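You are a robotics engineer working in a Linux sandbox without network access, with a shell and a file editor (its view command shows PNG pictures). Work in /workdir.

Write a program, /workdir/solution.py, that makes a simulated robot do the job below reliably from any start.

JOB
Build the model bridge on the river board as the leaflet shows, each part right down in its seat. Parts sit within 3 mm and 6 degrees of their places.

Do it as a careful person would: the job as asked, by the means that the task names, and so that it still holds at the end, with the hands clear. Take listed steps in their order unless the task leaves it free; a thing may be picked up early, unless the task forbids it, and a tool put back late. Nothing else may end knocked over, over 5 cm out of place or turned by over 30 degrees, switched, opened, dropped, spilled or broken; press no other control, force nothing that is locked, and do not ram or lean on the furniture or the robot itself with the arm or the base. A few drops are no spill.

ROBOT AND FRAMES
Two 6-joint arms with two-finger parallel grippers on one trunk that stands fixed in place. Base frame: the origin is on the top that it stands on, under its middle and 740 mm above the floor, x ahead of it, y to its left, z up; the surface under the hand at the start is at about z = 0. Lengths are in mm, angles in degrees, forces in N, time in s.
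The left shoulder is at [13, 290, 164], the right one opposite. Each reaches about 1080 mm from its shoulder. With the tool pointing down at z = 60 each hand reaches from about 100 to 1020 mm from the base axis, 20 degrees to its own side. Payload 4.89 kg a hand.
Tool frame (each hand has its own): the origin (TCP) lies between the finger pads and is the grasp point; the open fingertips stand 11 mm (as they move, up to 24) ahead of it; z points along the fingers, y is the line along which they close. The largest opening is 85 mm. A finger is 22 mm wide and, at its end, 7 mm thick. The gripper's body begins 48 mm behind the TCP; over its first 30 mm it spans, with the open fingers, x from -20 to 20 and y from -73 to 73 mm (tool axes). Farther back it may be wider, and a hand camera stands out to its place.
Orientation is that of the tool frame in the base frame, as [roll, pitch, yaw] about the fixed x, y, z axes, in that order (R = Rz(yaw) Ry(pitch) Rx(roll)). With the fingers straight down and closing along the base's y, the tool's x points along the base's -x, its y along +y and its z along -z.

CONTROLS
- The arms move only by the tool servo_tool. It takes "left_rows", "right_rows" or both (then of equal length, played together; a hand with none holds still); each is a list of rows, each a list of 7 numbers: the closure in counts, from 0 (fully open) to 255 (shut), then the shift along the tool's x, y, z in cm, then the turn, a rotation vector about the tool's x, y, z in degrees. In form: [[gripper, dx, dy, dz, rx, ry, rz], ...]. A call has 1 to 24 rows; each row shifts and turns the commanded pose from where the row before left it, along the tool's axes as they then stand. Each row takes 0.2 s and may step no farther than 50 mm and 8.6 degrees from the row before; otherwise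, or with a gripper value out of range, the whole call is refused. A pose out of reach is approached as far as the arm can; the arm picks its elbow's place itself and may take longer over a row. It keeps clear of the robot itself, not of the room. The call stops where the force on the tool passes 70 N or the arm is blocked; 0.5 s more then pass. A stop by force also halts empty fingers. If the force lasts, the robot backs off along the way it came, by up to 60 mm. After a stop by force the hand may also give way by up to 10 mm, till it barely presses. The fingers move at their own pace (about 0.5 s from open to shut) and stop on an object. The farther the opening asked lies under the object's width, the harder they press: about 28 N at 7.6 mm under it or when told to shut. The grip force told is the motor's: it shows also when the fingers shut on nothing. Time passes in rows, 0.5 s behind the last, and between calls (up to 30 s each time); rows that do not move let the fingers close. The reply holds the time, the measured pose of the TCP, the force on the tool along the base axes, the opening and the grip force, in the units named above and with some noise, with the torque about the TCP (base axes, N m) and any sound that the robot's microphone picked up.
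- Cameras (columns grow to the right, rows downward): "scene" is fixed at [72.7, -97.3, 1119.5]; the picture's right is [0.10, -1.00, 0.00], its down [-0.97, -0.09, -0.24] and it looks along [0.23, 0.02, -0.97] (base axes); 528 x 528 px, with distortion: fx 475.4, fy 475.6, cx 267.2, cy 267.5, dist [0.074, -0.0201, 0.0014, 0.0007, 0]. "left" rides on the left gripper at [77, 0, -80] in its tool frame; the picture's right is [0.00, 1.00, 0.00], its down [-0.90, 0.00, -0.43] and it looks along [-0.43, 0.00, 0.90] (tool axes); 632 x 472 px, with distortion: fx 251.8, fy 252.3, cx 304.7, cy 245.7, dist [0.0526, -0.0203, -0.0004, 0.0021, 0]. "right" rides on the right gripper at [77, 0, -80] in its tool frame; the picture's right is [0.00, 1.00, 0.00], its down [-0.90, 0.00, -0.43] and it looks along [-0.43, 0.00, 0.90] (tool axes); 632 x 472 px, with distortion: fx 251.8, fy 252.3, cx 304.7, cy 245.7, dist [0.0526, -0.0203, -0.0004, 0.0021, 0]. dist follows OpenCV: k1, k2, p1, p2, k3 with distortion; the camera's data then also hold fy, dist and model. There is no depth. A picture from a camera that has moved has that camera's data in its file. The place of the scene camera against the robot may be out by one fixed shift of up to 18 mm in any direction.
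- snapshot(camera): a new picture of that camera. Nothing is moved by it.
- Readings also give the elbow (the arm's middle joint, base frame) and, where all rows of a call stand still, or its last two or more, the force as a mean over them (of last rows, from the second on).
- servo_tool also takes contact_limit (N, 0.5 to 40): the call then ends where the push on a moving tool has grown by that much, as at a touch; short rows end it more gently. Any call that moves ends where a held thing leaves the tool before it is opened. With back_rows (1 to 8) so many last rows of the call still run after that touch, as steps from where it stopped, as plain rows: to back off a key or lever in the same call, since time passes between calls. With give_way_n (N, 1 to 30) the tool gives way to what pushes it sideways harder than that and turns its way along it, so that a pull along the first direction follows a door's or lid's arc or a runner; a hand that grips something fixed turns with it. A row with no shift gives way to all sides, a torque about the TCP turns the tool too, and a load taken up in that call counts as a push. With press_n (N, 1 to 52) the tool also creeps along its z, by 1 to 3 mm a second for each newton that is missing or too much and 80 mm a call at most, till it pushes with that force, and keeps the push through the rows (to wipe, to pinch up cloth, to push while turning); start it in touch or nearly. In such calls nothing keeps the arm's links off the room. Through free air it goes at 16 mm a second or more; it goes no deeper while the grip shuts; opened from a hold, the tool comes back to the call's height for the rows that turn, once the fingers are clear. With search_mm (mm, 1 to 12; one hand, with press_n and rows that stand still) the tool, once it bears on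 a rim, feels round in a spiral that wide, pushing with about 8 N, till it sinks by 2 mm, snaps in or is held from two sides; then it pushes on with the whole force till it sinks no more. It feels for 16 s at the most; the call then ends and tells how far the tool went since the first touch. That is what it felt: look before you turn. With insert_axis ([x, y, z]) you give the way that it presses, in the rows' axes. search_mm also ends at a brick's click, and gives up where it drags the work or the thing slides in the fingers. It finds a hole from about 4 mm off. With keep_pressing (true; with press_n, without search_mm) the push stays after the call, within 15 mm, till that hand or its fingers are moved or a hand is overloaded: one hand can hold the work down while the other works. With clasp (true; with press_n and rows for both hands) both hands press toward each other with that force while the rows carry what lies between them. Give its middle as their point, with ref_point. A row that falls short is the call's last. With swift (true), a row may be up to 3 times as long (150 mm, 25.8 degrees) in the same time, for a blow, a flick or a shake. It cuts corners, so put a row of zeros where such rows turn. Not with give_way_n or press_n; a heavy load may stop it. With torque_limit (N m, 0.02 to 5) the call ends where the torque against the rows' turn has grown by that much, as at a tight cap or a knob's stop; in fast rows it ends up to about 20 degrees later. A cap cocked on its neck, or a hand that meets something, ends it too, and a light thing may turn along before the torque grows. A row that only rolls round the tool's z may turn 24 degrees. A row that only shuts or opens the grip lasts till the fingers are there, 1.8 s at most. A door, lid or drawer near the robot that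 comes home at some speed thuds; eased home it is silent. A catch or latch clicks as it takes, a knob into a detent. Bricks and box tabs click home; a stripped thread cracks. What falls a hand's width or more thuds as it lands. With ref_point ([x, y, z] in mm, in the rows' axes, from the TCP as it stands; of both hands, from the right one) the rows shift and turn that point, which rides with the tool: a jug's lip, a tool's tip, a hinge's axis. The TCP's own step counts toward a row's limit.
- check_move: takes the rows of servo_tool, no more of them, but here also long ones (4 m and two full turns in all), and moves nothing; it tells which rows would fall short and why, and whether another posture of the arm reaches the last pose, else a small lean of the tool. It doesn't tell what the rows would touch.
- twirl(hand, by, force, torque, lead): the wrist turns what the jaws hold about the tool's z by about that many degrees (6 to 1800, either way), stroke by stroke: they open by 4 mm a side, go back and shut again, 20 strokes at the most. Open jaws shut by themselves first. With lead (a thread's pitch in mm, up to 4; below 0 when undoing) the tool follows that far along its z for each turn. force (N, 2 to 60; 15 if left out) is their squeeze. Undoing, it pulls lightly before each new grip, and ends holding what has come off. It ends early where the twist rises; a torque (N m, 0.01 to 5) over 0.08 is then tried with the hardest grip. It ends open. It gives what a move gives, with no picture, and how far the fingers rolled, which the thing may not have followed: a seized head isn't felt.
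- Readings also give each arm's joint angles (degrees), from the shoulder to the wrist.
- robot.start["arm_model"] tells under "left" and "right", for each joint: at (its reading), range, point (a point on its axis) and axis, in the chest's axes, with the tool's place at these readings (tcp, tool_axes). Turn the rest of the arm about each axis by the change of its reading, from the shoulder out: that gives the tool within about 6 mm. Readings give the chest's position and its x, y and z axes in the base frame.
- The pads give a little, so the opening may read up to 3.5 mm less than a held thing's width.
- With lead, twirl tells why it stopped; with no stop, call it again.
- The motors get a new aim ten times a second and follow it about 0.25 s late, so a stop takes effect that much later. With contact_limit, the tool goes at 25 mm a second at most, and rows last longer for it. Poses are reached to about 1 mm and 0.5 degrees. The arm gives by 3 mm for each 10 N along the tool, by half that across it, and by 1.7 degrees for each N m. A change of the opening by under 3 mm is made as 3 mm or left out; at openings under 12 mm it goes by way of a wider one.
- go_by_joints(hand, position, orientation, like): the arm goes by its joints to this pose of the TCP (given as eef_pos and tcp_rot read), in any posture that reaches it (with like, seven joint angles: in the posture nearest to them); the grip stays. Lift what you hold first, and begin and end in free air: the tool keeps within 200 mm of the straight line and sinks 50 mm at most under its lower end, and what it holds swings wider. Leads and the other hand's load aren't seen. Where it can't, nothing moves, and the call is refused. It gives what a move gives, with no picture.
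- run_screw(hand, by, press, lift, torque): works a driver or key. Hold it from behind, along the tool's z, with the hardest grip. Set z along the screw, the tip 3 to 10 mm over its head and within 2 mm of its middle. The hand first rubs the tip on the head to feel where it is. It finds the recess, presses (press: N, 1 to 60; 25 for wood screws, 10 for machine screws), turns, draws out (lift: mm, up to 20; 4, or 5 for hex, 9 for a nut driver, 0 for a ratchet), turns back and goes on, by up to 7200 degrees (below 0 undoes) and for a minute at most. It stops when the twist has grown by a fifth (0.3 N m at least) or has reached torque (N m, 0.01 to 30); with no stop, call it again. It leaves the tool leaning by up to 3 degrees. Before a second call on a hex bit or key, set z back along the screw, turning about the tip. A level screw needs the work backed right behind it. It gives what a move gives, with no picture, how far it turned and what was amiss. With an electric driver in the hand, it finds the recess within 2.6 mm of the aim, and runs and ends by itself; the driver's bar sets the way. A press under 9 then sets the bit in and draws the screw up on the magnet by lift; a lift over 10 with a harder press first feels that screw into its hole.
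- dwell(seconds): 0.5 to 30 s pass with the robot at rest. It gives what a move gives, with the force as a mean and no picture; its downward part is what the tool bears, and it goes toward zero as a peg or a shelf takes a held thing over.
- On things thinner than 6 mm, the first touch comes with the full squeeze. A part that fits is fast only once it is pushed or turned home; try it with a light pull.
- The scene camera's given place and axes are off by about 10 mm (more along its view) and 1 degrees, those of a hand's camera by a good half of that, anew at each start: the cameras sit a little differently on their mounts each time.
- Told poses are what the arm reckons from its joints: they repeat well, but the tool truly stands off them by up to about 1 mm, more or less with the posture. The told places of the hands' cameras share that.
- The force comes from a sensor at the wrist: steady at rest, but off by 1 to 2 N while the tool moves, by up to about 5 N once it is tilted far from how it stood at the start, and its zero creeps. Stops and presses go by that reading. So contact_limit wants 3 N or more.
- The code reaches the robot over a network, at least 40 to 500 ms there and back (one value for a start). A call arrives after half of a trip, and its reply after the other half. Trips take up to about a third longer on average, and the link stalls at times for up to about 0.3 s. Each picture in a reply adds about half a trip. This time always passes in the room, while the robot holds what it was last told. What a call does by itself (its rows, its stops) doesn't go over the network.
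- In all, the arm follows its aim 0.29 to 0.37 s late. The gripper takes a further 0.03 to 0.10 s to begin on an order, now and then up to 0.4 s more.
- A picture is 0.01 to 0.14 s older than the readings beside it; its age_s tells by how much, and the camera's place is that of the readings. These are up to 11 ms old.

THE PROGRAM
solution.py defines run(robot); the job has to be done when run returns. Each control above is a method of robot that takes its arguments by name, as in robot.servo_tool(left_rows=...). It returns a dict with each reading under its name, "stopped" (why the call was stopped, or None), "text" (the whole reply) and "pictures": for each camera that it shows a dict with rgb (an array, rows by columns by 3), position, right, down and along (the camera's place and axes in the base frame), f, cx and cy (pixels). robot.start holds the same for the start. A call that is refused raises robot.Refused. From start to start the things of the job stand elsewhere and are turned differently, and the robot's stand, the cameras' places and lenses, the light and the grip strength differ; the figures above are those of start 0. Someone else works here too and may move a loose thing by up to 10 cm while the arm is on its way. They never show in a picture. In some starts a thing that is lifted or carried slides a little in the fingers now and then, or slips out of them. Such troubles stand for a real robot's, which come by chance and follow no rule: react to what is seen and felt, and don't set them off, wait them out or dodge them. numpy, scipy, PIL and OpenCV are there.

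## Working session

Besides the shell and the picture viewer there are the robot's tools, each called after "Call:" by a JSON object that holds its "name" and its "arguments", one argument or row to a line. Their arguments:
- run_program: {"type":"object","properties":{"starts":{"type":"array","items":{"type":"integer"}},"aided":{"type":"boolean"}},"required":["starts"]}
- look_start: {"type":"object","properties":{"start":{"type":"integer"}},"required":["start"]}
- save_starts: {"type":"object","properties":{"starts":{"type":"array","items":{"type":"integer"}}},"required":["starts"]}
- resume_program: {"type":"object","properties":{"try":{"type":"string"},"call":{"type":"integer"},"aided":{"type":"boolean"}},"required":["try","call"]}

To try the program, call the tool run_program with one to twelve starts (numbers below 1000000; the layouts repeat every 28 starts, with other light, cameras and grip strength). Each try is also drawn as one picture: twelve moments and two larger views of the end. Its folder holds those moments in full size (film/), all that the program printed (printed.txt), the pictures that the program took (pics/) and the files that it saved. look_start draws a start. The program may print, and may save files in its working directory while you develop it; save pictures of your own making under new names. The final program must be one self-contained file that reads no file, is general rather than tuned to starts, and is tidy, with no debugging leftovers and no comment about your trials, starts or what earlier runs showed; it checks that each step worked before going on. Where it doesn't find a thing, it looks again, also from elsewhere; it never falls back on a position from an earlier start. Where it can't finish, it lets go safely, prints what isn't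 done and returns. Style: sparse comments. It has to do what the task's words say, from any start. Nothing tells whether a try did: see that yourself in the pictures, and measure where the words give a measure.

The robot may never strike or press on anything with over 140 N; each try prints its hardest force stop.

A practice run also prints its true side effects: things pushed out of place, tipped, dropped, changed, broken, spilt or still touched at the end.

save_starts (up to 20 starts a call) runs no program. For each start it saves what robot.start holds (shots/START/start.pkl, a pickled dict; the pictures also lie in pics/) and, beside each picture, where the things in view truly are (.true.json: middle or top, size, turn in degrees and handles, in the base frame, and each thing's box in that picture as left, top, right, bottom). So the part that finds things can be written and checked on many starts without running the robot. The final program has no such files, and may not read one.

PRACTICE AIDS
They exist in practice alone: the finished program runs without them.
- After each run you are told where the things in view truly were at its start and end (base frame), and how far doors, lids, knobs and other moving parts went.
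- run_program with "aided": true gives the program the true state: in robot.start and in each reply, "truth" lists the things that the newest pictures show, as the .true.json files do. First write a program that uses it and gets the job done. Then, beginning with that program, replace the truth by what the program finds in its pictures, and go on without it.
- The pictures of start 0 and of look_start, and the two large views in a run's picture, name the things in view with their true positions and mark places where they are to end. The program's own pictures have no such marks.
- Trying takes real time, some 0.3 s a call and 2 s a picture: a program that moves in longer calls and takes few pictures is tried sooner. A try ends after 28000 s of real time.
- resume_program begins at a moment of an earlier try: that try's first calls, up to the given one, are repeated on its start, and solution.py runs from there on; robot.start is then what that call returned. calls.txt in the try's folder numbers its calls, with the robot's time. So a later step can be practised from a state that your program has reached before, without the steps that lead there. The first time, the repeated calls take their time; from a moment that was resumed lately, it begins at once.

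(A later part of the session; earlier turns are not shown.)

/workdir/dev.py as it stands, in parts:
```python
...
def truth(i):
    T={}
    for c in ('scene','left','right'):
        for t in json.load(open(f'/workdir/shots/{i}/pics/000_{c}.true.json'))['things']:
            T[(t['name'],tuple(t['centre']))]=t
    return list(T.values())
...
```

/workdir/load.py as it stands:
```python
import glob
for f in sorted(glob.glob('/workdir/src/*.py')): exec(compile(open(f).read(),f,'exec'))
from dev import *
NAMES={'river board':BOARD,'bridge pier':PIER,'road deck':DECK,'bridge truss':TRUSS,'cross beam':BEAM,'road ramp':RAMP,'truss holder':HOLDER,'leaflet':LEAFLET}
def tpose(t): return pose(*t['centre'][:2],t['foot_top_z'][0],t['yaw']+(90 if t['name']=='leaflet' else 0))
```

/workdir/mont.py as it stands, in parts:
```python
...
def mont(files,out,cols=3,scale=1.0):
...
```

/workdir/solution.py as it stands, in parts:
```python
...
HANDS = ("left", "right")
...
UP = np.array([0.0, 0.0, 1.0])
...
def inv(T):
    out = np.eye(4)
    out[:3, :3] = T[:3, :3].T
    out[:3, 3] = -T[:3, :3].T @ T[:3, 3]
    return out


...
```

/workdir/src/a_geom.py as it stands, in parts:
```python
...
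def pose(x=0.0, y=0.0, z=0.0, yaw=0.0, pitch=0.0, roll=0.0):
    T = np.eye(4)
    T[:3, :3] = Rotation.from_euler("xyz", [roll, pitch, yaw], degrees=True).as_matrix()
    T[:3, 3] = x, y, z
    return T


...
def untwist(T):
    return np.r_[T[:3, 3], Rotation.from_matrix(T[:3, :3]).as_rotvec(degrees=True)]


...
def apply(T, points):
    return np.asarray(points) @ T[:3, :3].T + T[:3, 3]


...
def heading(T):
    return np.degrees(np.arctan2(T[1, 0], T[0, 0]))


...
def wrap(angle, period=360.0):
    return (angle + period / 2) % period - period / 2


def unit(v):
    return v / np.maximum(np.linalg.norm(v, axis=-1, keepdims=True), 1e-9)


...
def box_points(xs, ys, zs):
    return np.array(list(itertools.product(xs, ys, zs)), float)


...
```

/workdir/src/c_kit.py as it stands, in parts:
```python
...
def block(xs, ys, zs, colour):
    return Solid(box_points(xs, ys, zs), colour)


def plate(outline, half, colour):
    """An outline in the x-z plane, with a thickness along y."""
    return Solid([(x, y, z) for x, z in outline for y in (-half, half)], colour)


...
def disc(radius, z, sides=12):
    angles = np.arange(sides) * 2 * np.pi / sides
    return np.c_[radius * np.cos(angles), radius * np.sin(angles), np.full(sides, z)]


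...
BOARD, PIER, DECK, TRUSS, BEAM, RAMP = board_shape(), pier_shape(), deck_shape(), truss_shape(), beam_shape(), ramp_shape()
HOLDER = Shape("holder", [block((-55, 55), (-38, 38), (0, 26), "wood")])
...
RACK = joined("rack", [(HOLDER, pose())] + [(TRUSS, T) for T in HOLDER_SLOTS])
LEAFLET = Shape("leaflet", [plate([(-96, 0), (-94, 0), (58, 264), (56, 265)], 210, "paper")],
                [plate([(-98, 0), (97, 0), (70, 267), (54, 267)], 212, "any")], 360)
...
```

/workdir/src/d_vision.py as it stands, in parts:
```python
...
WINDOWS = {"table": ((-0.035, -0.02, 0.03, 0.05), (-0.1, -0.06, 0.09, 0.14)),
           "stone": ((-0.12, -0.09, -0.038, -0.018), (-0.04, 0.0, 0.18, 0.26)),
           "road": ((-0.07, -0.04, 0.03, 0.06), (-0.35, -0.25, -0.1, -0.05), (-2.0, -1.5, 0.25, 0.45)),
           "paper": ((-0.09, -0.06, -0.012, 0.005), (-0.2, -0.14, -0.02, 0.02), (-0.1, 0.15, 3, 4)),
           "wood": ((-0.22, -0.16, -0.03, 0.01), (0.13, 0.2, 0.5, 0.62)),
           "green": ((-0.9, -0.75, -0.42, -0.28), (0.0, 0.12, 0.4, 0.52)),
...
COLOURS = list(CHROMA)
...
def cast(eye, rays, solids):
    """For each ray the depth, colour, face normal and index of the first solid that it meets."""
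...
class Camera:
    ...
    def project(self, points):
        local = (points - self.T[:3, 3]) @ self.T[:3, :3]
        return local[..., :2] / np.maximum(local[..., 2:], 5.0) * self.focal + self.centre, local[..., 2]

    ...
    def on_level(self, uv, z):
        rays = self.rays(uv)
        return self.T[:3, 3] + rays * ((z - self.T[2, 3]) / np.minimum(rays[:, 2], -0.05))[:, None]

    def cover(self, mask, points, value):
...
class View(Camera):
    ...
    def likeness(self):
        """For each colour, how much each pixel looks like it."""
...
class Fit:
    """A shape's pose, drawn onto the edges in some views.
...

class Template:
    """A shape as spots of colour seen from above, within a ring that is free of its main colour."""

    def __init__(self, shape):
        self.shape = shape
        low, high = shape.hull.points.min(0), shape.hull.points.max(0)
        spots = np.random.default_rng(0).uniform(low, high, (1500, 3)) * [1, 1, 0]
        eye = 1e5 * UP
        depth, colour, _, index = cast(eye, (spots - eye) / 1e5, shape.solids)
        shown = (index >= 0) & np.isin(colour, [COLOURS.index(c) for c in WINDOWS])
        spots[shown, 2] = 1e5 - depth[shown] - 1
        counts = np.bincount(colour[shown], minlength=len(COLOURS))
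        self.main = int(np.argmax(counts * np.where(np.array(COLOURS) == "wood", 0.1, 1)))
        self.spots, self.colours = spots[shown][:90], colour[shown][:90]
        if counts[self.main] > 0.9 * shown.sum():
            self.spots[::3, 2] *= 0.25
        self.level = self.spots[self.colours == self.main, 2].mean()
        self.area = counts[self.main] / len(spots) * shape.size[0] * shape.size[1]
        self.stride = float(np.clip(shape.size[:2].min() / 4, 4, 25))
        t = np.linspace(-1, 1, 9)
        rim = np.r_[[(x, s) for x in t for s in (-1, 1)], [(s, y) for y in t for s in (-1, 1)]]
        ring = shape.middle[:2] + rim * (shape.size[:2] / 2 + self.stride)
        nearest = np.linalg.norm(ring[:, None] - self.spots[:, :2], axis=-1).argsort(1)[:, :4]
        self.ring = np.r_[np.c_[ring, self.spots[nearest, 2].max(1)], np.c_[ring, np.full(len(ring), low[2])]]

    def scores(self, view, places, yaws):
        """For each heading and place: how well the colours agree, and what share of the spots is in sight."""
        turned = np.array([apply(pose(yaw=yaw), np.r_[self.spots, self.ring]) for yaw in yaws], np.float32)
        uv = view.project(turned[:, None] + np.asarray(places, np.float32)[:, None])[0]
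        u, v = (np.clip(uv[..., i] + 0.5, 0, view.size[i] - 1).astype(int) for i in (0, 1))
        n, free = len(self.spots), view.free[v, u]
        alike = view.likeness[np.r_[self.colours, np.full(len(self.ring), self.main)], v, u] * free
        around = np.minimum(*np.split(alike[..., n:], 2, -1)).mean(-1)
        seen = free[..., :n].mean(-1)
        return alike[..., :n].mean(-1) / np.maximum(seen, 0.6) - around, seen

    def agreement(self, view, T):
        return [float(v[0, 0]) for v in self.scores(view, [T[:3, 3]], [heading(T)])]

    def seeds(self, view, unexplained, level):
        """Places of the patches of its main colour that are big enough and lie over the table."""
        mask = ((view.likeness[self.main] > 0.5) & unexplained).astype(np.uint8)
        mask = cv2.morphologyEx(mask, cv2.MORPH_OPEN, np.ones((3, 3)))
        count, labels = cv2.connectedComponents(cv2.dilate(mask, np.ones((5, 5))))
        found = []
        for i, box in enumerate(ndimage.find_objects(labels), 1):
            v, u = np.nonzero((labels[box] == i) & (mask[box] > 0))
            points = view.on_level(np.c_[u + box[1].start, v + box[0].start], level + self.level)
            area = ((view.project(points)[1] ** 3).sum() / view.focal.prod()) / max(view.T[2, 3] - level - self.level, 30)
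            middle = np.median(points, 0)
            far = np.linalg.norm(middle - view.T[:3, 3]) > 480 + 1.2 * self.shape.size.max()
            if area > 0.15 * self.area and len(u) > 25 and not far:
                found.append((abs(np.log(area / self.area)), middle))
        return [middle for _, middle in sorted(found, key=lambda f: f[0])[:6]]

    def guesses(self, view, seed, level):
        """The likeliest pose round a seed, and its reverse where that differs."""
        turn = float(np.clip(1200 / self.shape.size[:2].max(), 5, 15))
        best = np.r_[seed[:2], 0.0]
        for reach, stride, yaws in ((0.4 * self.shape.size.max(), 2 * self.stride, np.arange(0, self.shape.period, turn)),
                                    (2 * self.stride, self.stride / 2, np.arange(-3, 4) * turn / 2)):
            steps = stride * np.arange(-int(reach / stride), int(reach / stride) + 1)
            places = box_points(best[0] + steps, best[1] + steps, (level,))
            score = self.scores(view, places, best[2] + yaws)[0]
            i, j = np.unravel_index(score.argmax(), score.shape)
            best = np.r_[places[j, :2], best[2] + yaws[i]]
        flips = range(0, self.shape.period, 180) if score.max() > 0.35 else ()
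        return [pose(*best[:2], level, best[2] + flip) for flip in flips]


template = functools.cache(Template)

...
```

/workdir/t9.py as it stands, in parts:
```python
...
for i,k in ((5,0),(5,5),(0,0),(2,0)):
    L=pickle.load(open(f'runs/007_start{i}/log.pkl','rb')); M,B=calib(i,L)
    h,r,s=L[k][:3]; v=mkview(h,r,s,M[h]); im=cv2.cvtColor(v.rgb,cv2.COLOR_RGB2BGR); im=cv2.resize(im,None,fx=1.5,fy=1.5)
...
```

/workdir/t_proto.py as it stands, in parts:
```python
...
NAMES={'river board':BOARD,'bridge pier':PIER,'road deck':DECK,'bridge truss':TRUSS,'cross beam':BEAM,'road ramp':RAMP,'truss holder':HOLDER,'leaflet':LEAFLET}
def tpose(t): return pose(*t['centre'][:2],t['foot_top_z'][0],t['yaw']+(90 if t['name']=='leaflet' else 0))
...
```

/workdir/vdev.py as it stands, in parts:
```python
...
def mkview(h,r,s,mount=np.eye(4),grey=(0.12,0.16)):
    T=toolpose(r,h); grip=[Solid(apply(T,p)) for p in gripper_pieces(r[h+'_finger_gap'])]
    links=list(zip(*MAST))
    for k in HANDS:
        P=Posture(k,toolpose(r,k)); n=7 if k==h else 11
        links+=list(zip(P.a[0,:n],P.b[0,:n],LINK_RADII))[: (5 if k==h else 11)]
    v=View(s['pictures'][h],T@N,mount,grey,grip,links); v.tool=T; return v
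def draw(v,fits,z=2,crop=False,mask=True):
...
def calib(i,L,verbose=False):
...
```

View /workdir/v/a.png

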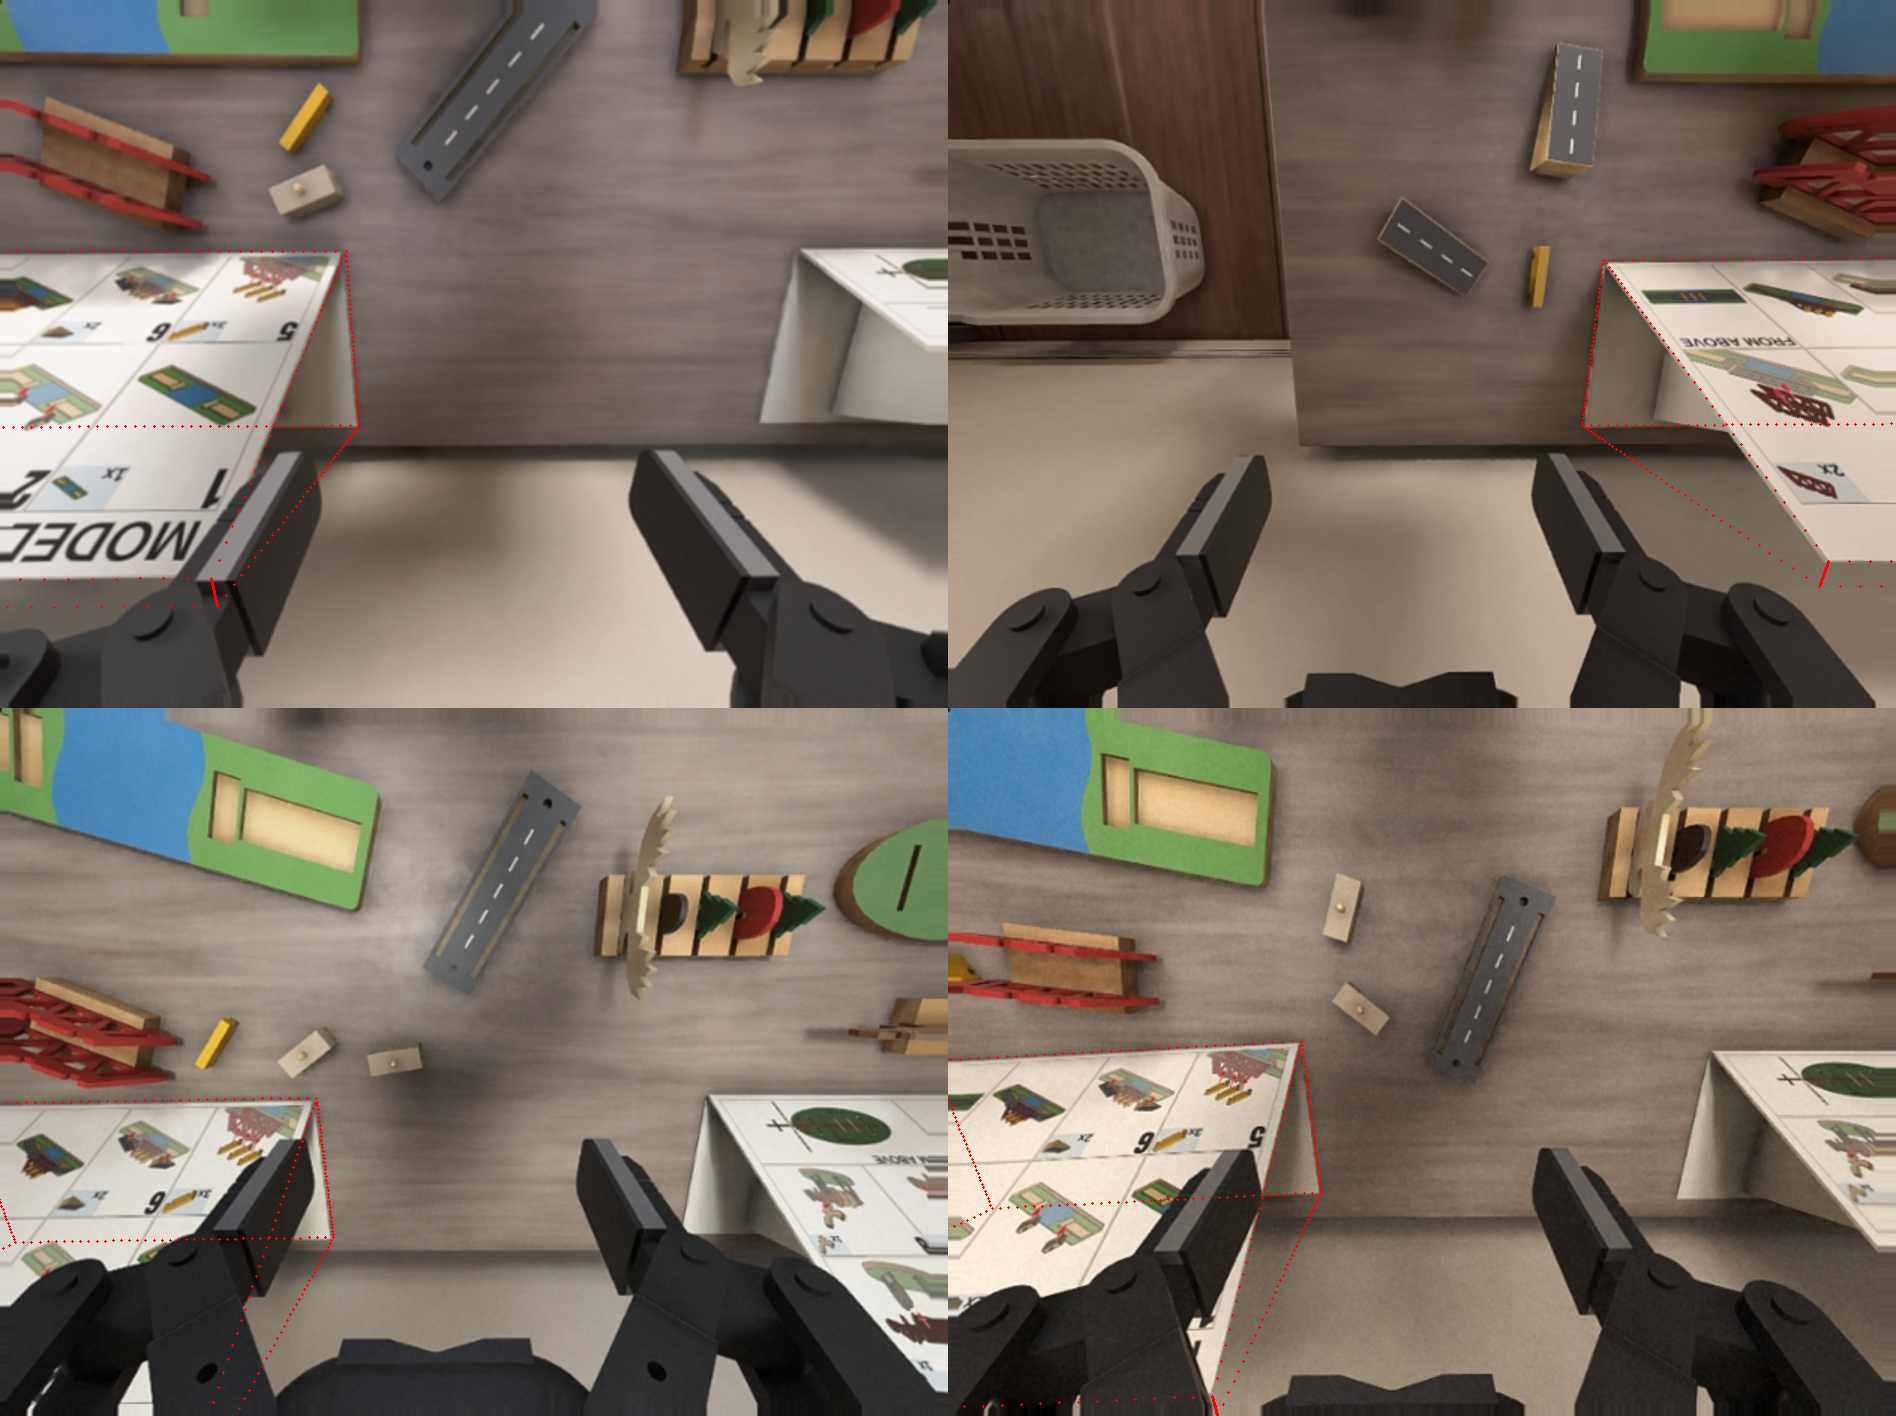

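```bash
cd /workdir && python - <<'E'
s=open('src/c_kit.py').read()
s=s.replace('''[plate([(-96, 0), (-94, 0), (58, 264), (56, 265)], 210, "paper")],''','''[plate([(-96, 0), (-94, 0), (58, 264), (56, 265)], 210, "paper"), block((-94, 96), (-210, 210), (0, 1), "paper")],''')
open('src/c_kit.py','w').write(s)
s=open('src/d_vision.py').read()
a=s.index("class Template:"); b=s.index("template = functools.cache")
s=s[:a]+'''class Template:
    """A shape as spots of colour within a ring that is free of its main colour, from any side."""

    def __init__(self, shape):
        self.shape, self.aspects = shape, {}
        self.stride = float(np.clip(shape.size[:2].min() / 4, 4, 20))
        spots, colours, area = self.spots(UP)
        shares = np.bincount(colours, minlength=len(COLOURS)) / len(colours)
        self.main = int(np.argmax(shares * np.where(np.array(COLOURS) == "wood", 0.1, 1)))
        self.level, self.area = spots[colours == self.main, 2].mean(), area * shares[self.main]
        self.painted = np.vstack([s.points for s in shape.solids if s.colour == COLOURS[self.main]])

    def spots(self, toward):
        across = np.linalg.svd(toward[None])[2][1:]
        flat = self.shape.hull.points @ across.T
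        lattice = np.arange(300)[:, None] * [0.7549, 0.5698] % 1
        eye = 1e5 * toward
        rays = ((flat.min(0) + lattice * np.ptp(flat, axis=0)) @ across - eye) / 1e5
        depth, colour, _, index = cast(eye, rays, self.shape.solids)
        shown = (index >= 0) & np.isin(colour, [COLOURS.index(c) for c in WINDOWS])
        return eye + rays[shown] * depth[shown, None], colour[shown], shown.mean() * np.ptp(flat, axis=0).prod()

    def aspect(self, toward):
        key = round(np.degrees(np.arctan2(toward[1], toward[0])) / 20), round(np.degrees(np.arccos(unit(toward)[2])) / 12)
        if key not in self.aspects:
            toward = pose(yaw=20 * key[0], pitch=12 * key[1])[:3, 2]
            spots, colours, _ = self.spots(toward)
            ways = disc(1, 0, 24)[:, :2] @ np.linalg.svd(toward[None])[2][1:]
            corners = (self.painted[(ways @ self.painted.T).argmax(1)] + self.stride * ways)[np.r_[:24, 0]]
            run = np.r_[0, np.linalg.norm(np.diff(corners, axis=0), axis=1).cumsum()]
            ring = np.column_stack([np.interp(np.linspace(0, run[-1], 40, endpoint=False), run, c) for c in corners.T])
            self.aspects[key] = np.r_[np.resize(spots, (80, 3)), ring], np.r_[np.resize(colours, 80), np.full(40, self.main)]
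        return self.aspects[key]

    def scores(self, views, places, yaws):
        """For each heading and place: how well the colours agree, and what share of the spots is in sight."""
        places, agreement, seen = np.array(places), 0, 0
        for view in views:
            toward = view.T[:3, 3] - places.mean(0) - self.level * UP
            turns = [pose(yaw=yaw)[:3, :3] for yaw in yaws]
            points, colours = zip(*(self.aspect(toward @ R) for R in turns))
            points = np.array(points) @ np.transpose(turns, (0, 2, 1))
            uv = view.project(points[:, None] + places[:, None])[0]
            u, v = (np.clip(uv[..., i] + 0.5, 0, view.size[i] - 1).astype(int) for i in (0, 1))
            free = view.free[v, u]
            alike = view.likeness[np.array(colours)[:, None], v, u] * free
            agreement += alike[..., :80].mean(-1) - alike[..., 80:].mean(-1)
            seen += free[..., :80].mean(-1)
        return agreement / np.maximum(seen, 0.6), seen

    def agreement(self, views, T):
        return [float(v[0, 0]) for v in self.scores(views, [T[:3, 3]], [heading(T)])]

    def seeds(self, view, unexplained, level):
        """Places of the patches of its main colour that are near enough and of a likely size."""
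        mask = ((view.likeness[self.main] > 0.5) & unexplained).astype(np.uint8)
        mask = cv2.morphologyEx(mask, cv2.MORPH_OPEN, np.ones((3, 3)))
        labels = cv2.connectedComponents(cv2.dilate(mask, np.ones((5, 5))))[1]
        found = []
        for i, box in enumerate(ndimage.find_objects(labels), 1):
            v, u = np.nonzero((labels[box] == i) & (mask[box] > 0))
            points = view.on_level(np.c_[u + box[1].start, v + box[0].start], level + self.level)
            area = (view.project(points)[1] ** 3).sum() / view.focal.prod() / max(view.T[2, 3] - level - self.level, 30)
            middle = np.median(points, 0)
            near = np.linalg.norm(middle - view.T[:3, 3]) < 500 + self.shape.size.max()
            if area > 0.15 * self.area and len(u) > 25 and near:
                found.append((abs(np.log(area / self.area)), middle))
        return [middle for _, middle in sorted(found, key=lambda f: f[0])[:6]]

    def guesses(self, views, seed, level, yaws=None):
        """The few likeliest poses round a seed."""
        turn = float(np.clip(1200 / self.shape.size[:2].max(), 5, 15))
        yaws = np.arange(0, self.shape.period, turn) if yaws is None else yaws

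        def scan(middle, reach, stride, yaws):
            steps = stride * np.arange(-int(reach / stride), int(reach / stride) + 1)
            places = box_points(middle[0] + steps, middle[1] + steps, (level,))
            return places, self.scores(views, places, yaws)[0]

        places, score = scan(seed, 0.45 * self.shape.size.max(), 1.5 * self.stride, yaws)
        found, least = [], max(0.3, 0.75 * score.max())
        while len(found) < 3 and score.max() > least:
            i, j = np.unravel_index(score.argmax(), score.shape)
            alike = np.abs(wrap(yaws - yaws[i], self.shape.period)) < 25
            score[alike[:, None] & (np.linalg.norm(places - places[j], axis=1) < 2.4 * self.stride)] = 0
            finer = yaws[i] + np.arange(-3, 4) * turn / 2
            near, fine = scan(places[j], 1.5 * self.stride, self.stride / 2, finer)
            i, j = np.unravel_index(fine.argmax(), fine.shape)
            found.append(pose(*near[j], finer[i]))
        return found

    def find(self, views, seed, level=0.0, spread=(1, 0.3), yaws=None):
        """The best fit round a seed, if the edges and the colours bear it out."""
        search = (self.stride, self.stride, 3 * (spread[0] > 3) * spread[0] / 2, 0, 0, np.clip(900 / self.shape.size.max(), 3, 12))
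        fits = [Fit(views, self.shape, T, (10, 10, spread[0], spread[1], spread[1], 8), search=search)
                for T in self.guesses(views, seed, level, yaws)]
        for fit in fits:
            fit.colour, fit.seen = self.agreement(views, fit.T)
        return max(fits, key=lambda fit: fit.support + 0.5 * fit.colour, default=None)


'''+s[b:]
open('src/d_vision.py','w').write(s)
E
cat > t8.py <<'E'
exec(open('vdev.py').read())
import sys
good={};bad={}
for i in map(int,sys.argv[1:]):
    L=pickle.load(open(f'runs/007_start{i}/log.pkl','rb')); M,B=calib(i,L) if i!=13 else ({h:np.eye(4) for h in HANDS},None)
    ims=[]; T0=time.time(); V=[mkview(l[0],l[1],l[2],M[l[0]]) for l in L]
    th={(t['name'],tuple(t['centre'])):(NAMES[t['name']],tpose(t)) for t in truth(i)+[t for l in L for t in l[2]['truth']] if t['name'] in NAMES}
    th=list(th.values()); th+=[(RACK,T) for sh,T in th if sh is HOLDER]
    def err(sh,f):
        e=min([untwist(inv(T)@f.T) for s2,T in th if s2 is sh] or [np.full(6,999.)],key=lambda e:np.hypot(*e[:2]))
        e[5]=wrap(e[5],sh.period); return e
    tp=template(LEAFLET); leaves=[]
    for k,v in enumerate(V):
        for seed in tp.seeds(v,v.free>0,0):
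            if any(np.linalg.norm(seed[:2]-T[:2,3])<230 for T in leaves): continue
            t0=time.time(); f=tp.find(V,seed,yaws=np.arange(-15,16,5.))
            if f:
                print(i,k,'leaflet',seed,f'{f.support:.2f} n{f.count} c{f.colour:.2f} s{f.seen:.1f}',err(LEAFLET,f)[[0,1,5]],f'{time.time()-t0:.1f}s')
                if f.support>0.4: leaves.append(f.T)
    for k,v in enumerate(V):
        un=v.free>0; fits=[]
        def paint(sh,T):
            m=np.zeros(un.shape,np.uint8); v.cover(m,apply(T,sh.hull.points),1); un[cv2.dilate(m,np.ones((7,7)))>0]=False
        for sh in (BOARD,RACK,DECK,RAMP,BEAM,PIER):
            tp=template(sh)
            for seed in tp.seeds(v,un,0):
                f=tp.find([v],seed)
                if not f: continue
                e=err(sh,f); ok=np.hypot(*e[:2])<5 and abs(e[5])<5
                (good if ok else bad).setdefault(sh.name,[]).append((f.support,f.colour,f.seen,f.count,i,k,*e[[0,1,5]]))
                fits.append(f)
                if f.support>0.5 and f.colour>0.45: paint(sh,f.T)
        ims.append(draw(v,fits,1,mask=False))
    print(time.time()-T0); mont(ims[:9],f'v/d{i}.png',3)
for n in good:
    g=np.array(good[n]); b=np.array(bad.get(n,np.zeros((0,9))))
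    print(n,len(g),'support',np.percentile(g[:,0],[0,10,50]),'colour',np.percentile(g[:,1],[0,10,50]),'bad',len(b))
    print(b[np.argsort(-b[:,0]-0.5*b[:,1])][:5])
E
python t8.py 0 2 5 7 24
```

```text
0 0 leaflet [558.27 756.38 108.58] 0.77 n135 c0.29 s0.3 [  5.64 884.98  -1.43] 0.5s
0 0 leaflet [548.66  56.16 108.58] 0.73 n556 c0.55 s1.6 [ 0.   -0.7  -0.04] 0.3s
0 5 leaflet [ 761.47 -284.64  108.58] 0.36 n712 c0.41 s1.7 [  -0.54 -111.48   -0.18] 0.2s
6.567612409591675
2 0 leaflet [514.35  93.84 108.58] 0.55 n766 c0.67 s2.6 [-1.04  0.16 -0.05] 0.8s
2 5 leaflet [ 398.99 -644.71  108.58] 0.26 n371 c0.27 s0.9 [-238.7  -766.98   -3.29] 0.2s
6.604280233383179
5 0 leaflet [469.57 107.67 108.58] 0.61 n1057 c0.53 s3.6 [-0.06 -0.21  0.02] 0.6s
5 9 leaflet [  13.7  -189.61  108.58] 0.12 n361 c0.39 s1.6 [-489.72 -248.61   -5.03] 0.3s
7.38618540763855
7 0 leaflet [550.3   68.86 108.58] 0.79 n613 c0.67 s2.0 [-0.19  0.03 -0.  ] 0.6s
7 0 leaflet [564.67 750.11 108.58] 0.76 n151 c0.37 s0.3 [  1.48 870.86  -0.35] 0.3s
7 0 leaflet [750.15 493.01 108.58] 0.10 n171 c0.14 s0.6 [ 57.26 550.92  16.97] 0.2s
7 5 leaflet [ 566.46 -715.07  108.58] 0.11 n226 c0.50 s0.6 [  -4.55 -784.26   24.35] 0.1s
7 5 leaflet [ 705.42 -381.08  108.58] 0.14 n193 c0.25 s0.8 [  -7.08 -594.49   -1.57] 0.2s
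7 5 leaflet [ 407.38 -653.94  108.58] 0.11 n165 c0.39 s0.4 [  22.48 -771.93    8.92] 0.3s
7.379993200302124
24 0 leaflet [548.24  56.37 108.58] 0.74 n591 c0.65 s1.7 [-0.13  0.3  -0.4 ] 0.6s
24 0 leaflet [556.54 759.33 108.58] 0.80 n135 c0.31 s0.3 [-27.04 850.49   1.69] 0.2s
24 5 leaflet [ 405.66 -641.57  108.58] 0.22 n163 c0.48 s0.4 [-148.34 -897.24   10.61] 0.2s
5.930677652359009
board 85 support [0.79 0.83 0.88] colour [0.71 0.84 0.9 ] bad 0
[]
rack 65 support [0.5  0.57 0.66] colour [0.44 0.55 0.68] bad 6
[[   0.59    0.65    0.71  330.      7.      5.     -8.44    0.54   -0.14]
 [   0.19    0.45    1.    579.     24.      0.   -594.21 -295.15   17.13]
 [   0.23    0.28    0.41  190.     24.      2.      3.55    4.85  -32.13]
 [   0.17    0.37    1.    562.      7.      0.   -508.4   -66.36   -1.89]
 [   0.08    0.54    1.    665.      2.      0.   -600.85 -181.31   25.  ]]
deck 19 support [0.48 0.51 0.61] colour [0.22 0.42 0.61] bad 50
[[   0.43    0.48    0.56  201.      0.      3.     57.24   -3.21    0.22]
 [   0.32    0.4     0.71  248.      0.      3.    260.9  -679.13   18.08]
 [   0.27    0.46    0.44  166.     24.      8.   -195.96 -718.9    14.86]
 [   0.18    0.57    0.56  206.      7.      9.    119.12 -837.07  -82.75]
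 [   0.28    0.36    1.    377.      5.      6.    446.99 -452.94   30.47]]
beam 78 support [0.61 0.68 0.77] colour [0.47 0.7  0.89] bad 9
[[   0.39    0.54    1.    188.      5.      2.    122.77 -275.5    -7.58]
 [   0.24    0.56    0.59  114.     24.      2.    -23.24   11.82  -55.68]
 [   0.22    0.51    0.89  159.      2.      2.   -165.31  319.57   39.02]
 [   0.2     0.53    0.89  161.      2.      2.   -165.74  318.74   37.65]
 [   0.21    0.45    0.9   158.      2.      2.   -166.86  316.99   35.15]]
pier 43 support [0.41 0.5  0.61] colour [0.42 0.59 0.88] bad 35
[[  0.65   0.84   0.98 211.     7.     7.     3.21   1.06  20.01]
 [  0.6    0.37   0.61 119.     7.     9.   451.4  393.15 -86.81]
 [  0.47   0.38   0.68 105.     0.     2.   -65.66  81.27  55.17]
 [  0.54   0.24   0.76 208.     7.     0.   -12.18 300.37 -66.31]
 [  0.33   0.56   0.75 193.     2.     7.    22.17   4.61  55.65]]
ramp 42 support [0.56 0.6  0.68] colour [0.45 0.67 0.78] bad 14
[[   0.4     0.5     0.34   85.      2.      7.     41.23   35.31  -99.84]
 [   0.38    0.47    0.54  137.      5.      7.    -59.7   592.2   148.01]
 [   0.38    0.45    0.59  137.      0.      7.    240.47  652.1   139.83]
 [   0.33    0.49    0.6   161.      0.      3.    240.94  648.42  140.16]
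 [   0.37    0.38    0.89  186.      7.      4.   -566.99 -500.43   61.25]]
```

```bash
cd /workdir && ls && wc -l src/* && cat src/a_geom.py src/b_arm.py
```

```text
an3.py
an_reach.py
an_reach2.py
col1.py
col2.py
dev.py
geo1.py
geo2.py
geo3.py
load.py
mont.py
pics
runs
shots
solution.py
src
start0
t0.py
t1.py
t2.py
t3.py
t4.py
t5.py
t6.py
t7.py
t8.py
t9.py
t_mot.py
t_proto.py
t_reach.py
t_surv.py
v
vdev.py
x1.npy
  120 src/a_geom.py
  156 src/b_arm.py
  128 src/c_kit.py
  351 src/d_vision.py
  127 src/e_motion.py
   41 src/f_plan.py
  923 total
"""Builds the model bridge: finds the parts with the hand cameras and seats them in the leaflet's order."""
import copy
import functools
import itertools

import cv2
import numpy as np
from scipy import ndimage
from scipy.optimize import least_squares
from scipy.spatial import ConvexHull
from scipy.spatial.transform import Rotation

HANDS = ("left", "right")
OTHER = {"left": "right", "right": "left"}
UP = np.array([0.0, 0.0, 1.0])
FINGERS_DOWN = np.diag([-1.0, 1.0, -1.0, 1.0])


# ---------------------------------------------------------------- poses

def pose(x=0.0, y=0.0, z=0.0, yaw=0.0, pitch=0.0, roll=0.0):
    T = np.eye(4)
    T[:3, :3] = Rotation.from_euler("xyz", [roll, pitch, yaw], degrees=True).as_matrix()
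    T[:3, 3] = x, y, z
    return T


def tool(x, y, z, yaw=0.0, tilt=0.0):
    """Fingers down, the camera behind the heading yaw; tilt leans the hand about its closing line."""
    return pose(x, y, z, yaw) @ FINGERS_DOWN @ pose(pitch=tilt)


def twist(v):
    """Pose from a shift (mm) and a rotation vector (degrees)."""
    T = np.eye(4)
    T[:3, :3] = cv2.Rodrigues(np.radians(np.asarray(v[3:6], float)))[0]
    T[:3, 3] = v[:3]
    return T


def untwist(T):
    return np.r_[T[:3, 3], Rotation.from_matrix(T[:3, :3]).as_rotvec(degrees=True)]


def inv(T):
    out = np.eye(4)
    out[:3, :3] = T[:3, :3].T
    out[:3, 3] = -T[:3, :3].T @ T[:3, 3]
    return out


def apply(T, points):
    return np.asarray(points) @ T[:3, :3].T + T[:3, 3]


def shifted(T, by):
    out = T.copy()
    out[:3, 3] += by
    return out


def raised(T, dz):
    return shifted(T, dz * UP)


def heading(T):
    return np.degrees(np.arctan2(T[1, 0], T[0, 0]))


def lean(T):
    return np.degrees(np.arccos(np.clip(T[2, 2], -1, 1)))


def wrap(angle, period=360.0):
    return (angle + period / 2) % period - period / 2


def unit(v):
    return v / np.maximum(np.linalg.norm(v, axis=-1, keepdims=True), 1e-9)


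def dot(a, b):
    return np.einsum("...i,...i->...", a, b)


def box_points(xs, ys, zs):
    return np.array(list(itertools.product(xs, ys, zs)), float)


class Solid:
    """Convex hull of some points, in one colour; a round one shows no creases."""

    def __init__(self, points, colour="any", round_=False):
        hull = ConvexHull(points)
        self.points = np.asarray(points, float)[hull.vertices]
        self.planes = np.unique(hull.equations.round(4) + 0.0, axis=0)
        self.colour, self.round = colour, round_

    def edges(self):
        on = np.abs(self.points @ self.planes[:, :3].T + self.planes[:, 3]) < 0.04
        return [(self.points[i], self.points[j]) for i, j in itertools.combinations(range(len(on)), 2)
                if (on[i] & on[j]).sum() >= 2]

    def moved(self, T):
        out = copy.copy(self)
        out.points = apply(T, self.points)
        normals = self.planes[:, :3] @ T[:3, :3].T
        out.planes = np.c_[normals, self.planes[:, 3] - normals @ T[:3, 3]]
        return out

    def distance(self, points):
        return (points @ self.planes[:, :3].T + self.planes[:, 3]).max(-1)

    def meet(self, eye, rays):
        """How far along each ray from the eye the solid begins (inf: never), and at which face."""
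        rate = rays @ self.planes[:, :3].T
        t = -(self.planes[:, :3] @ eye + self.planes[:, 3]) / np.where(np.abs(rate) < 1e-9, 1e-9, rate)
        entering = np.where(rate < -1e-9, t, -np.inf)
        near, far = entering.max(1), np.where(rate < -1e-9, np.inf, t).min(1)
        return np.where((near < far) & (far > 0), near, np.inf), entering.argmax(1)
# ---------------------------------------------------------------- the robot's own shape

SHOULDER = {"left": np.array([60.0, 420.0, 164.0]), "right": np.array([60.0, -420.0, 164.0])}
SIDE = {"left": -1.0, "right": 1.0}
UPPER, FOREARM, WRIST_OFFSET, WRIST_LINK, TOOL_LENGTH = 425.0, 392.0, 134.0, 100.0, 242.0
LINK_RADII = np.array([64, 60, 50, 55, 38, 40, 40, 40, 40, 24, 20], float)
LINK_PAIRS = [(i, j) for i in (0, 1, 2) for j in range(5, 11)] + [(4, j) for j in range(7, 11)]
MAST = (np.array([[0, 0, 0], [-105, 0, 110], [-5, 0, 110]], float),
        np.array([[0, 0, 20], [55, 0, 110], [-190, 0, 950]], float), np.array([52.0, 27.0, 22.0]))


def segment_gap(a0, a1, b0, b1):
    u, v, w = a1 - a0, b1 - b0, a0 - b0
    a, b, c, d, e = dot(u, u) + 1e-9, dot(u, v), dot(v, v) + 1e-9, dot(u, w), dot(v, w)
    s = np.clip((b * e - c * d) / np.maximum(a * c - b * b, 1e-9), 0, 1)
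    t = np.clip((b * s + e) / c, 0, 1)
    s = np.clip((b * t - d) / a, 0, 1)
    return np.linalg.norm(w + s[..., None] * u - t[..., None] * v, axis=-1)


class Posture:
    """Elbow-up inverse kinematics for a batch of tool poses, with the links as capsules."""

    def __init__(self, hand, poses):
        T = np.asarray(poses).reshape(-1, 4, 4)
        base, side = SHOULDER[hand], SIDE[hand]
        tx, ty, tz, tcp = (T[:, :3, i] for i in range(4))
        wrist = tcp - TOOL_LENGTH * tz
        d = wrist - base
        span = np.hypot(d[:, 0], d[:, 1])
        pan = np.arctan2(d[:, 1], d[:, 0]) - side * np.arcsin(np.clip(WRIST_OFFSET / span, 0, 1))
        out = np.c_[np.cos(pan), np.sin(pan), 0 * pan]
        left = np.cross(UP, out)
        aside = side * left
        link = unit(np.cross(tz, left))
        knuckle = wrist - WRIST_LINK * link - WRIST_OFFSET * aside
        r, h = dot(knuckle - base, out), knuckle[:, 2] - base[2]
        bend = np.arccos(np.clip((r * r + h * h - UPPER ** 2 - FOREARM ** 2) / (2 * UPPER * FOREARM), -1, 1))
        lift = np.arctan2(r, h) - np.arctan2(FOREARM * np.sin(bend), UPPER + FOREARM * np.cos(bend))
        upper = np.sin(lift)[:, None] * out + np.cos(lift)[:, None] * UP
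        elbow = base + UPPER * upper
        self.pan, self.lift, self.bend = np.degrees([pan, lift, bend])
        self.roll = np.degrees(np.arctan2(dot(np.cross(link, tx), tz), -dot(link, tx)))
        self.within = ((span > WRIST_OFFSET + 25) & (np.abs(self.pan) < 165) & (self.lift > -90) & (self.lift < 108)
                       & (self.bend > 9) & (self.bend < 162) & (np.abs(self.roll) < 171))
        ends = [(base * [1, 1, 0] + 0 * d, base + 20 * UP + 0 * d),
                (base + 38 * aside, base + 158 * aside),
                (base + 138 * aside, base + 138 * aside + 400 * upper),
                (elbow + 27 * aside, elbow + 147 * aside),
                (elbow + 7 * aside, knuckle + 7 * aside),
                (knuckle - 13 * aside, knuckle + 127 * aside),
                (wrist - 110 * link, wrist + 10 * link),
                (wrist - 20 * tz, wrist + 60 * tz),
                (wrist + 60 * tz, tcp - 85 * tz),
                (tcp - 35 * tz - 48 * ty, tcp - 35 * tz + 48 * ty),
                (tcp - 100 * tz + 40 * tx, tcp - 92 * tz + 82 * tx)]
        self.a, self.b = (np.stack(e, 1) for e in zip(*ends))

    def gaps_to(self, a, b, radii):
        gaps = segment_gap(self.a[:, :, None], self.b[:, :, None], a, b) - LINK_RADII[:, None] - radii
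        return gaps.min((1, 2))

    def slack(self):
        """For each pose, the room to spare before the arm would refuse it for its joints, itself or the mast."""
        i, j = np.array(LINK_PAIRS).T
        own = segment_gap(self.a[:, i], self.b[:, i], self.a[:, j], self.b[:, j]) - LINK_RADII[i] - LINK_RADII[j]
        own = (own - np.where(j == 10, 22, 38)).min(1)
        return np.where(self.within, np.minimum(own, self.gaps_to(*MAST) - 16), -99.0)

    def slack_to(self, other, index=0):
        return self.gaps_to(other.a[index], other.b[index], LINK_RADII).min() - 42


def fingertip(gap):
    return float(np.interp(gap, [0, 18, 32, 45, 65, 85], [24.1, 24.2, 23.4, 21.8, 17.4, 10.9]))


def gripper_pieces(gap):
    """Corner points of the two fingers, their linkages and the palm, in the tool frame."""
    tip, half, pieces = fingertip(gap), gap / 2, []
    for s in (1, -1):
        pieces.append(np.r_[box_points((-11, 11), (s * half, s * (half + 7)), (tip, tip - 38)),
                            box_points((-8, 8), (s * (half + 13),), (tip - 20, tip - 38))])
        pieces.append(np.r_[box_points((-13.5, 13.5), (s * (half + 1), s * (half + 19)), (tip - 38, tip - 50)),
                            box_points((-13.5, 13.5), (s * (0.6 * half + 47),), (0.6 * tip - 55, 0.6 * tip - 72)),
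                            box_points((-19.5, 19.5), (s * half, s * (half + 14)), (tip - 50,)),
                            box_points((-19.5, 19.5), (s * 6, s * 30), (-75, -82))])
    pieces.append(np.r_[box_points((-20, 20), (-36, 36), (-62, -140)), box_points((-37, 37), (-18, 18), (-64, -140))])
    return pieces


def surface_points(corners, step):
    points = []
    for a, b, c in corners[ConvexHull(corners).simplices]:
        n = int(max(np.linalg.norm(b - a), np.linalg.norm(c - a), np.linalg.norm(c - b)) / step * 1.5) + 1
        points += [a + (b - a) * i / n + (c - a) * j / n for i in range(n + 1) for j in range(n + 1 - i)]
    points = np.array(points)
    return np.r_[corners, points[np.unique(np.round(points / step), axis=0, return_index=True)[1]]]


@functools.cache
def hand_cloud(gap):
    pieces = gripper_pieces(gap) + [box_points((58, 98), (-24, 24), (-70, -112)), box_points((30, 70), (-12, 12), (-92, -125))]
    return np.vstack([surface_points(p, 4.0 if i in (0, 2) else 8.0) for i, p in enumerate(pieces)])


def clearance(poses, cloud, solids):
    """Least distance between the cloud, carried through the poses, and the solids."""
    poses = np.asarray(poses).reshape(-1, 4, 4)
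    points = (cloud @ poses[:, :3, :3].transpose(0, 2, 1) + poses[:, None, :3, 3])
    low, high, least = points.min(1), points.max(1), 40.0
    for solid in solids:
        near = ((low < solid.points.max(0) + least) & (high > solid.points.min(0) - least)).all(1)
        if near.any():
            least = min(least, solid.distance(points[near].reshape(-1, 3)).min())
    return least


def link_clearance(posture, solids):
    t = np.linspace(0, 1, 9)[:, None, None, None]
    points = posture.a[:, 3:9] * (1 - t) + posture.b[:, 3:9] * t
    return min([(points[..., 2] - LINK_RADII[3:9]).min()] + [(s.distance(points) - LINK_RADII[3:9]).min() for s in solids])


def between(A, B, step=30.0, turn=8.0):
    """Poses on the straight way from A (left out) to B."""
    spin = untwist(inv(A) @ B)[3:]
    shift = B[:3, 3] - A[:3, 3]
    n = max(1, int(np.ceil(max(np.linalg.norm(shift) / step, np.linalg.norm(spin) / turn))))
    return [shifted(A @ twist(np.r_[0, 0, 0, spin * i / n]), shift * i / n) for i in range(1, n + 1)]


def sweep(hand, A, B, arc):
    """Poses from A (left out) to B, straight or round the shoulder, turning the way that the wrist allows."""
    ends = Posture(hand, [A, B])
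    yaws, swings = [], []
    for T, guess in zip((A, B), ends.pan + ends.roll):
        axis = np.cross(-UP, T[:3, 2])
        swing = unit(axis) * np.degrees(np.arccos(np.clip(-T[2, 2], -1, 1)))
        yaw = guess + wrap(heading(twist(np.r_[0, 0, 0, -swing]) @ T @ FINGERS_DOWN) - guess)
        yaws.append(yaw)
        swings.append(pose(yaw=-yaw)[:3, :3] @ swing)
    t = np.linspace(0, 1, 60)[:, None]
    path = A[:3, 3] * (1 - t) + B[:3, 3] * t
    if arc:
        a, b = (complex(*(T[:2, 3] - SHOULDER[hand][:2])) for T in (A, B))
        z = (abs(a) * (1 - t) + abs(b) * t) * np.exp(1j * (np.angle(a) * (1 - t) + np.angle(b) * t))
        path[:, :2] = SHOULDER[hand][:2] + np.c_[z.real, z.imag]
    length = np.linalg.norm(np.diff(path, axis=0), axis=1).sum()
    turn = np.hypot(yaws[1] - yaws[0], np.linalg.norm(swings[1] - swings[0]))
    poses = []
    for s in np.linspace(0, 1, int(max(length / 44, turn / 8)) + 2)[1:]:
        place = [np.interp(s, t[:, 0], path[:, k]) for k in range(3)]
        swing = twist(np.r_[0, 0, 0, swings[0] * (1 - s) + swings[1] * s])
        poses.append(pose(*place, yaws[0] * (1 - s) + yaws[1] * s) @ swing @ FINGERS_DOWN)
    return poses
```

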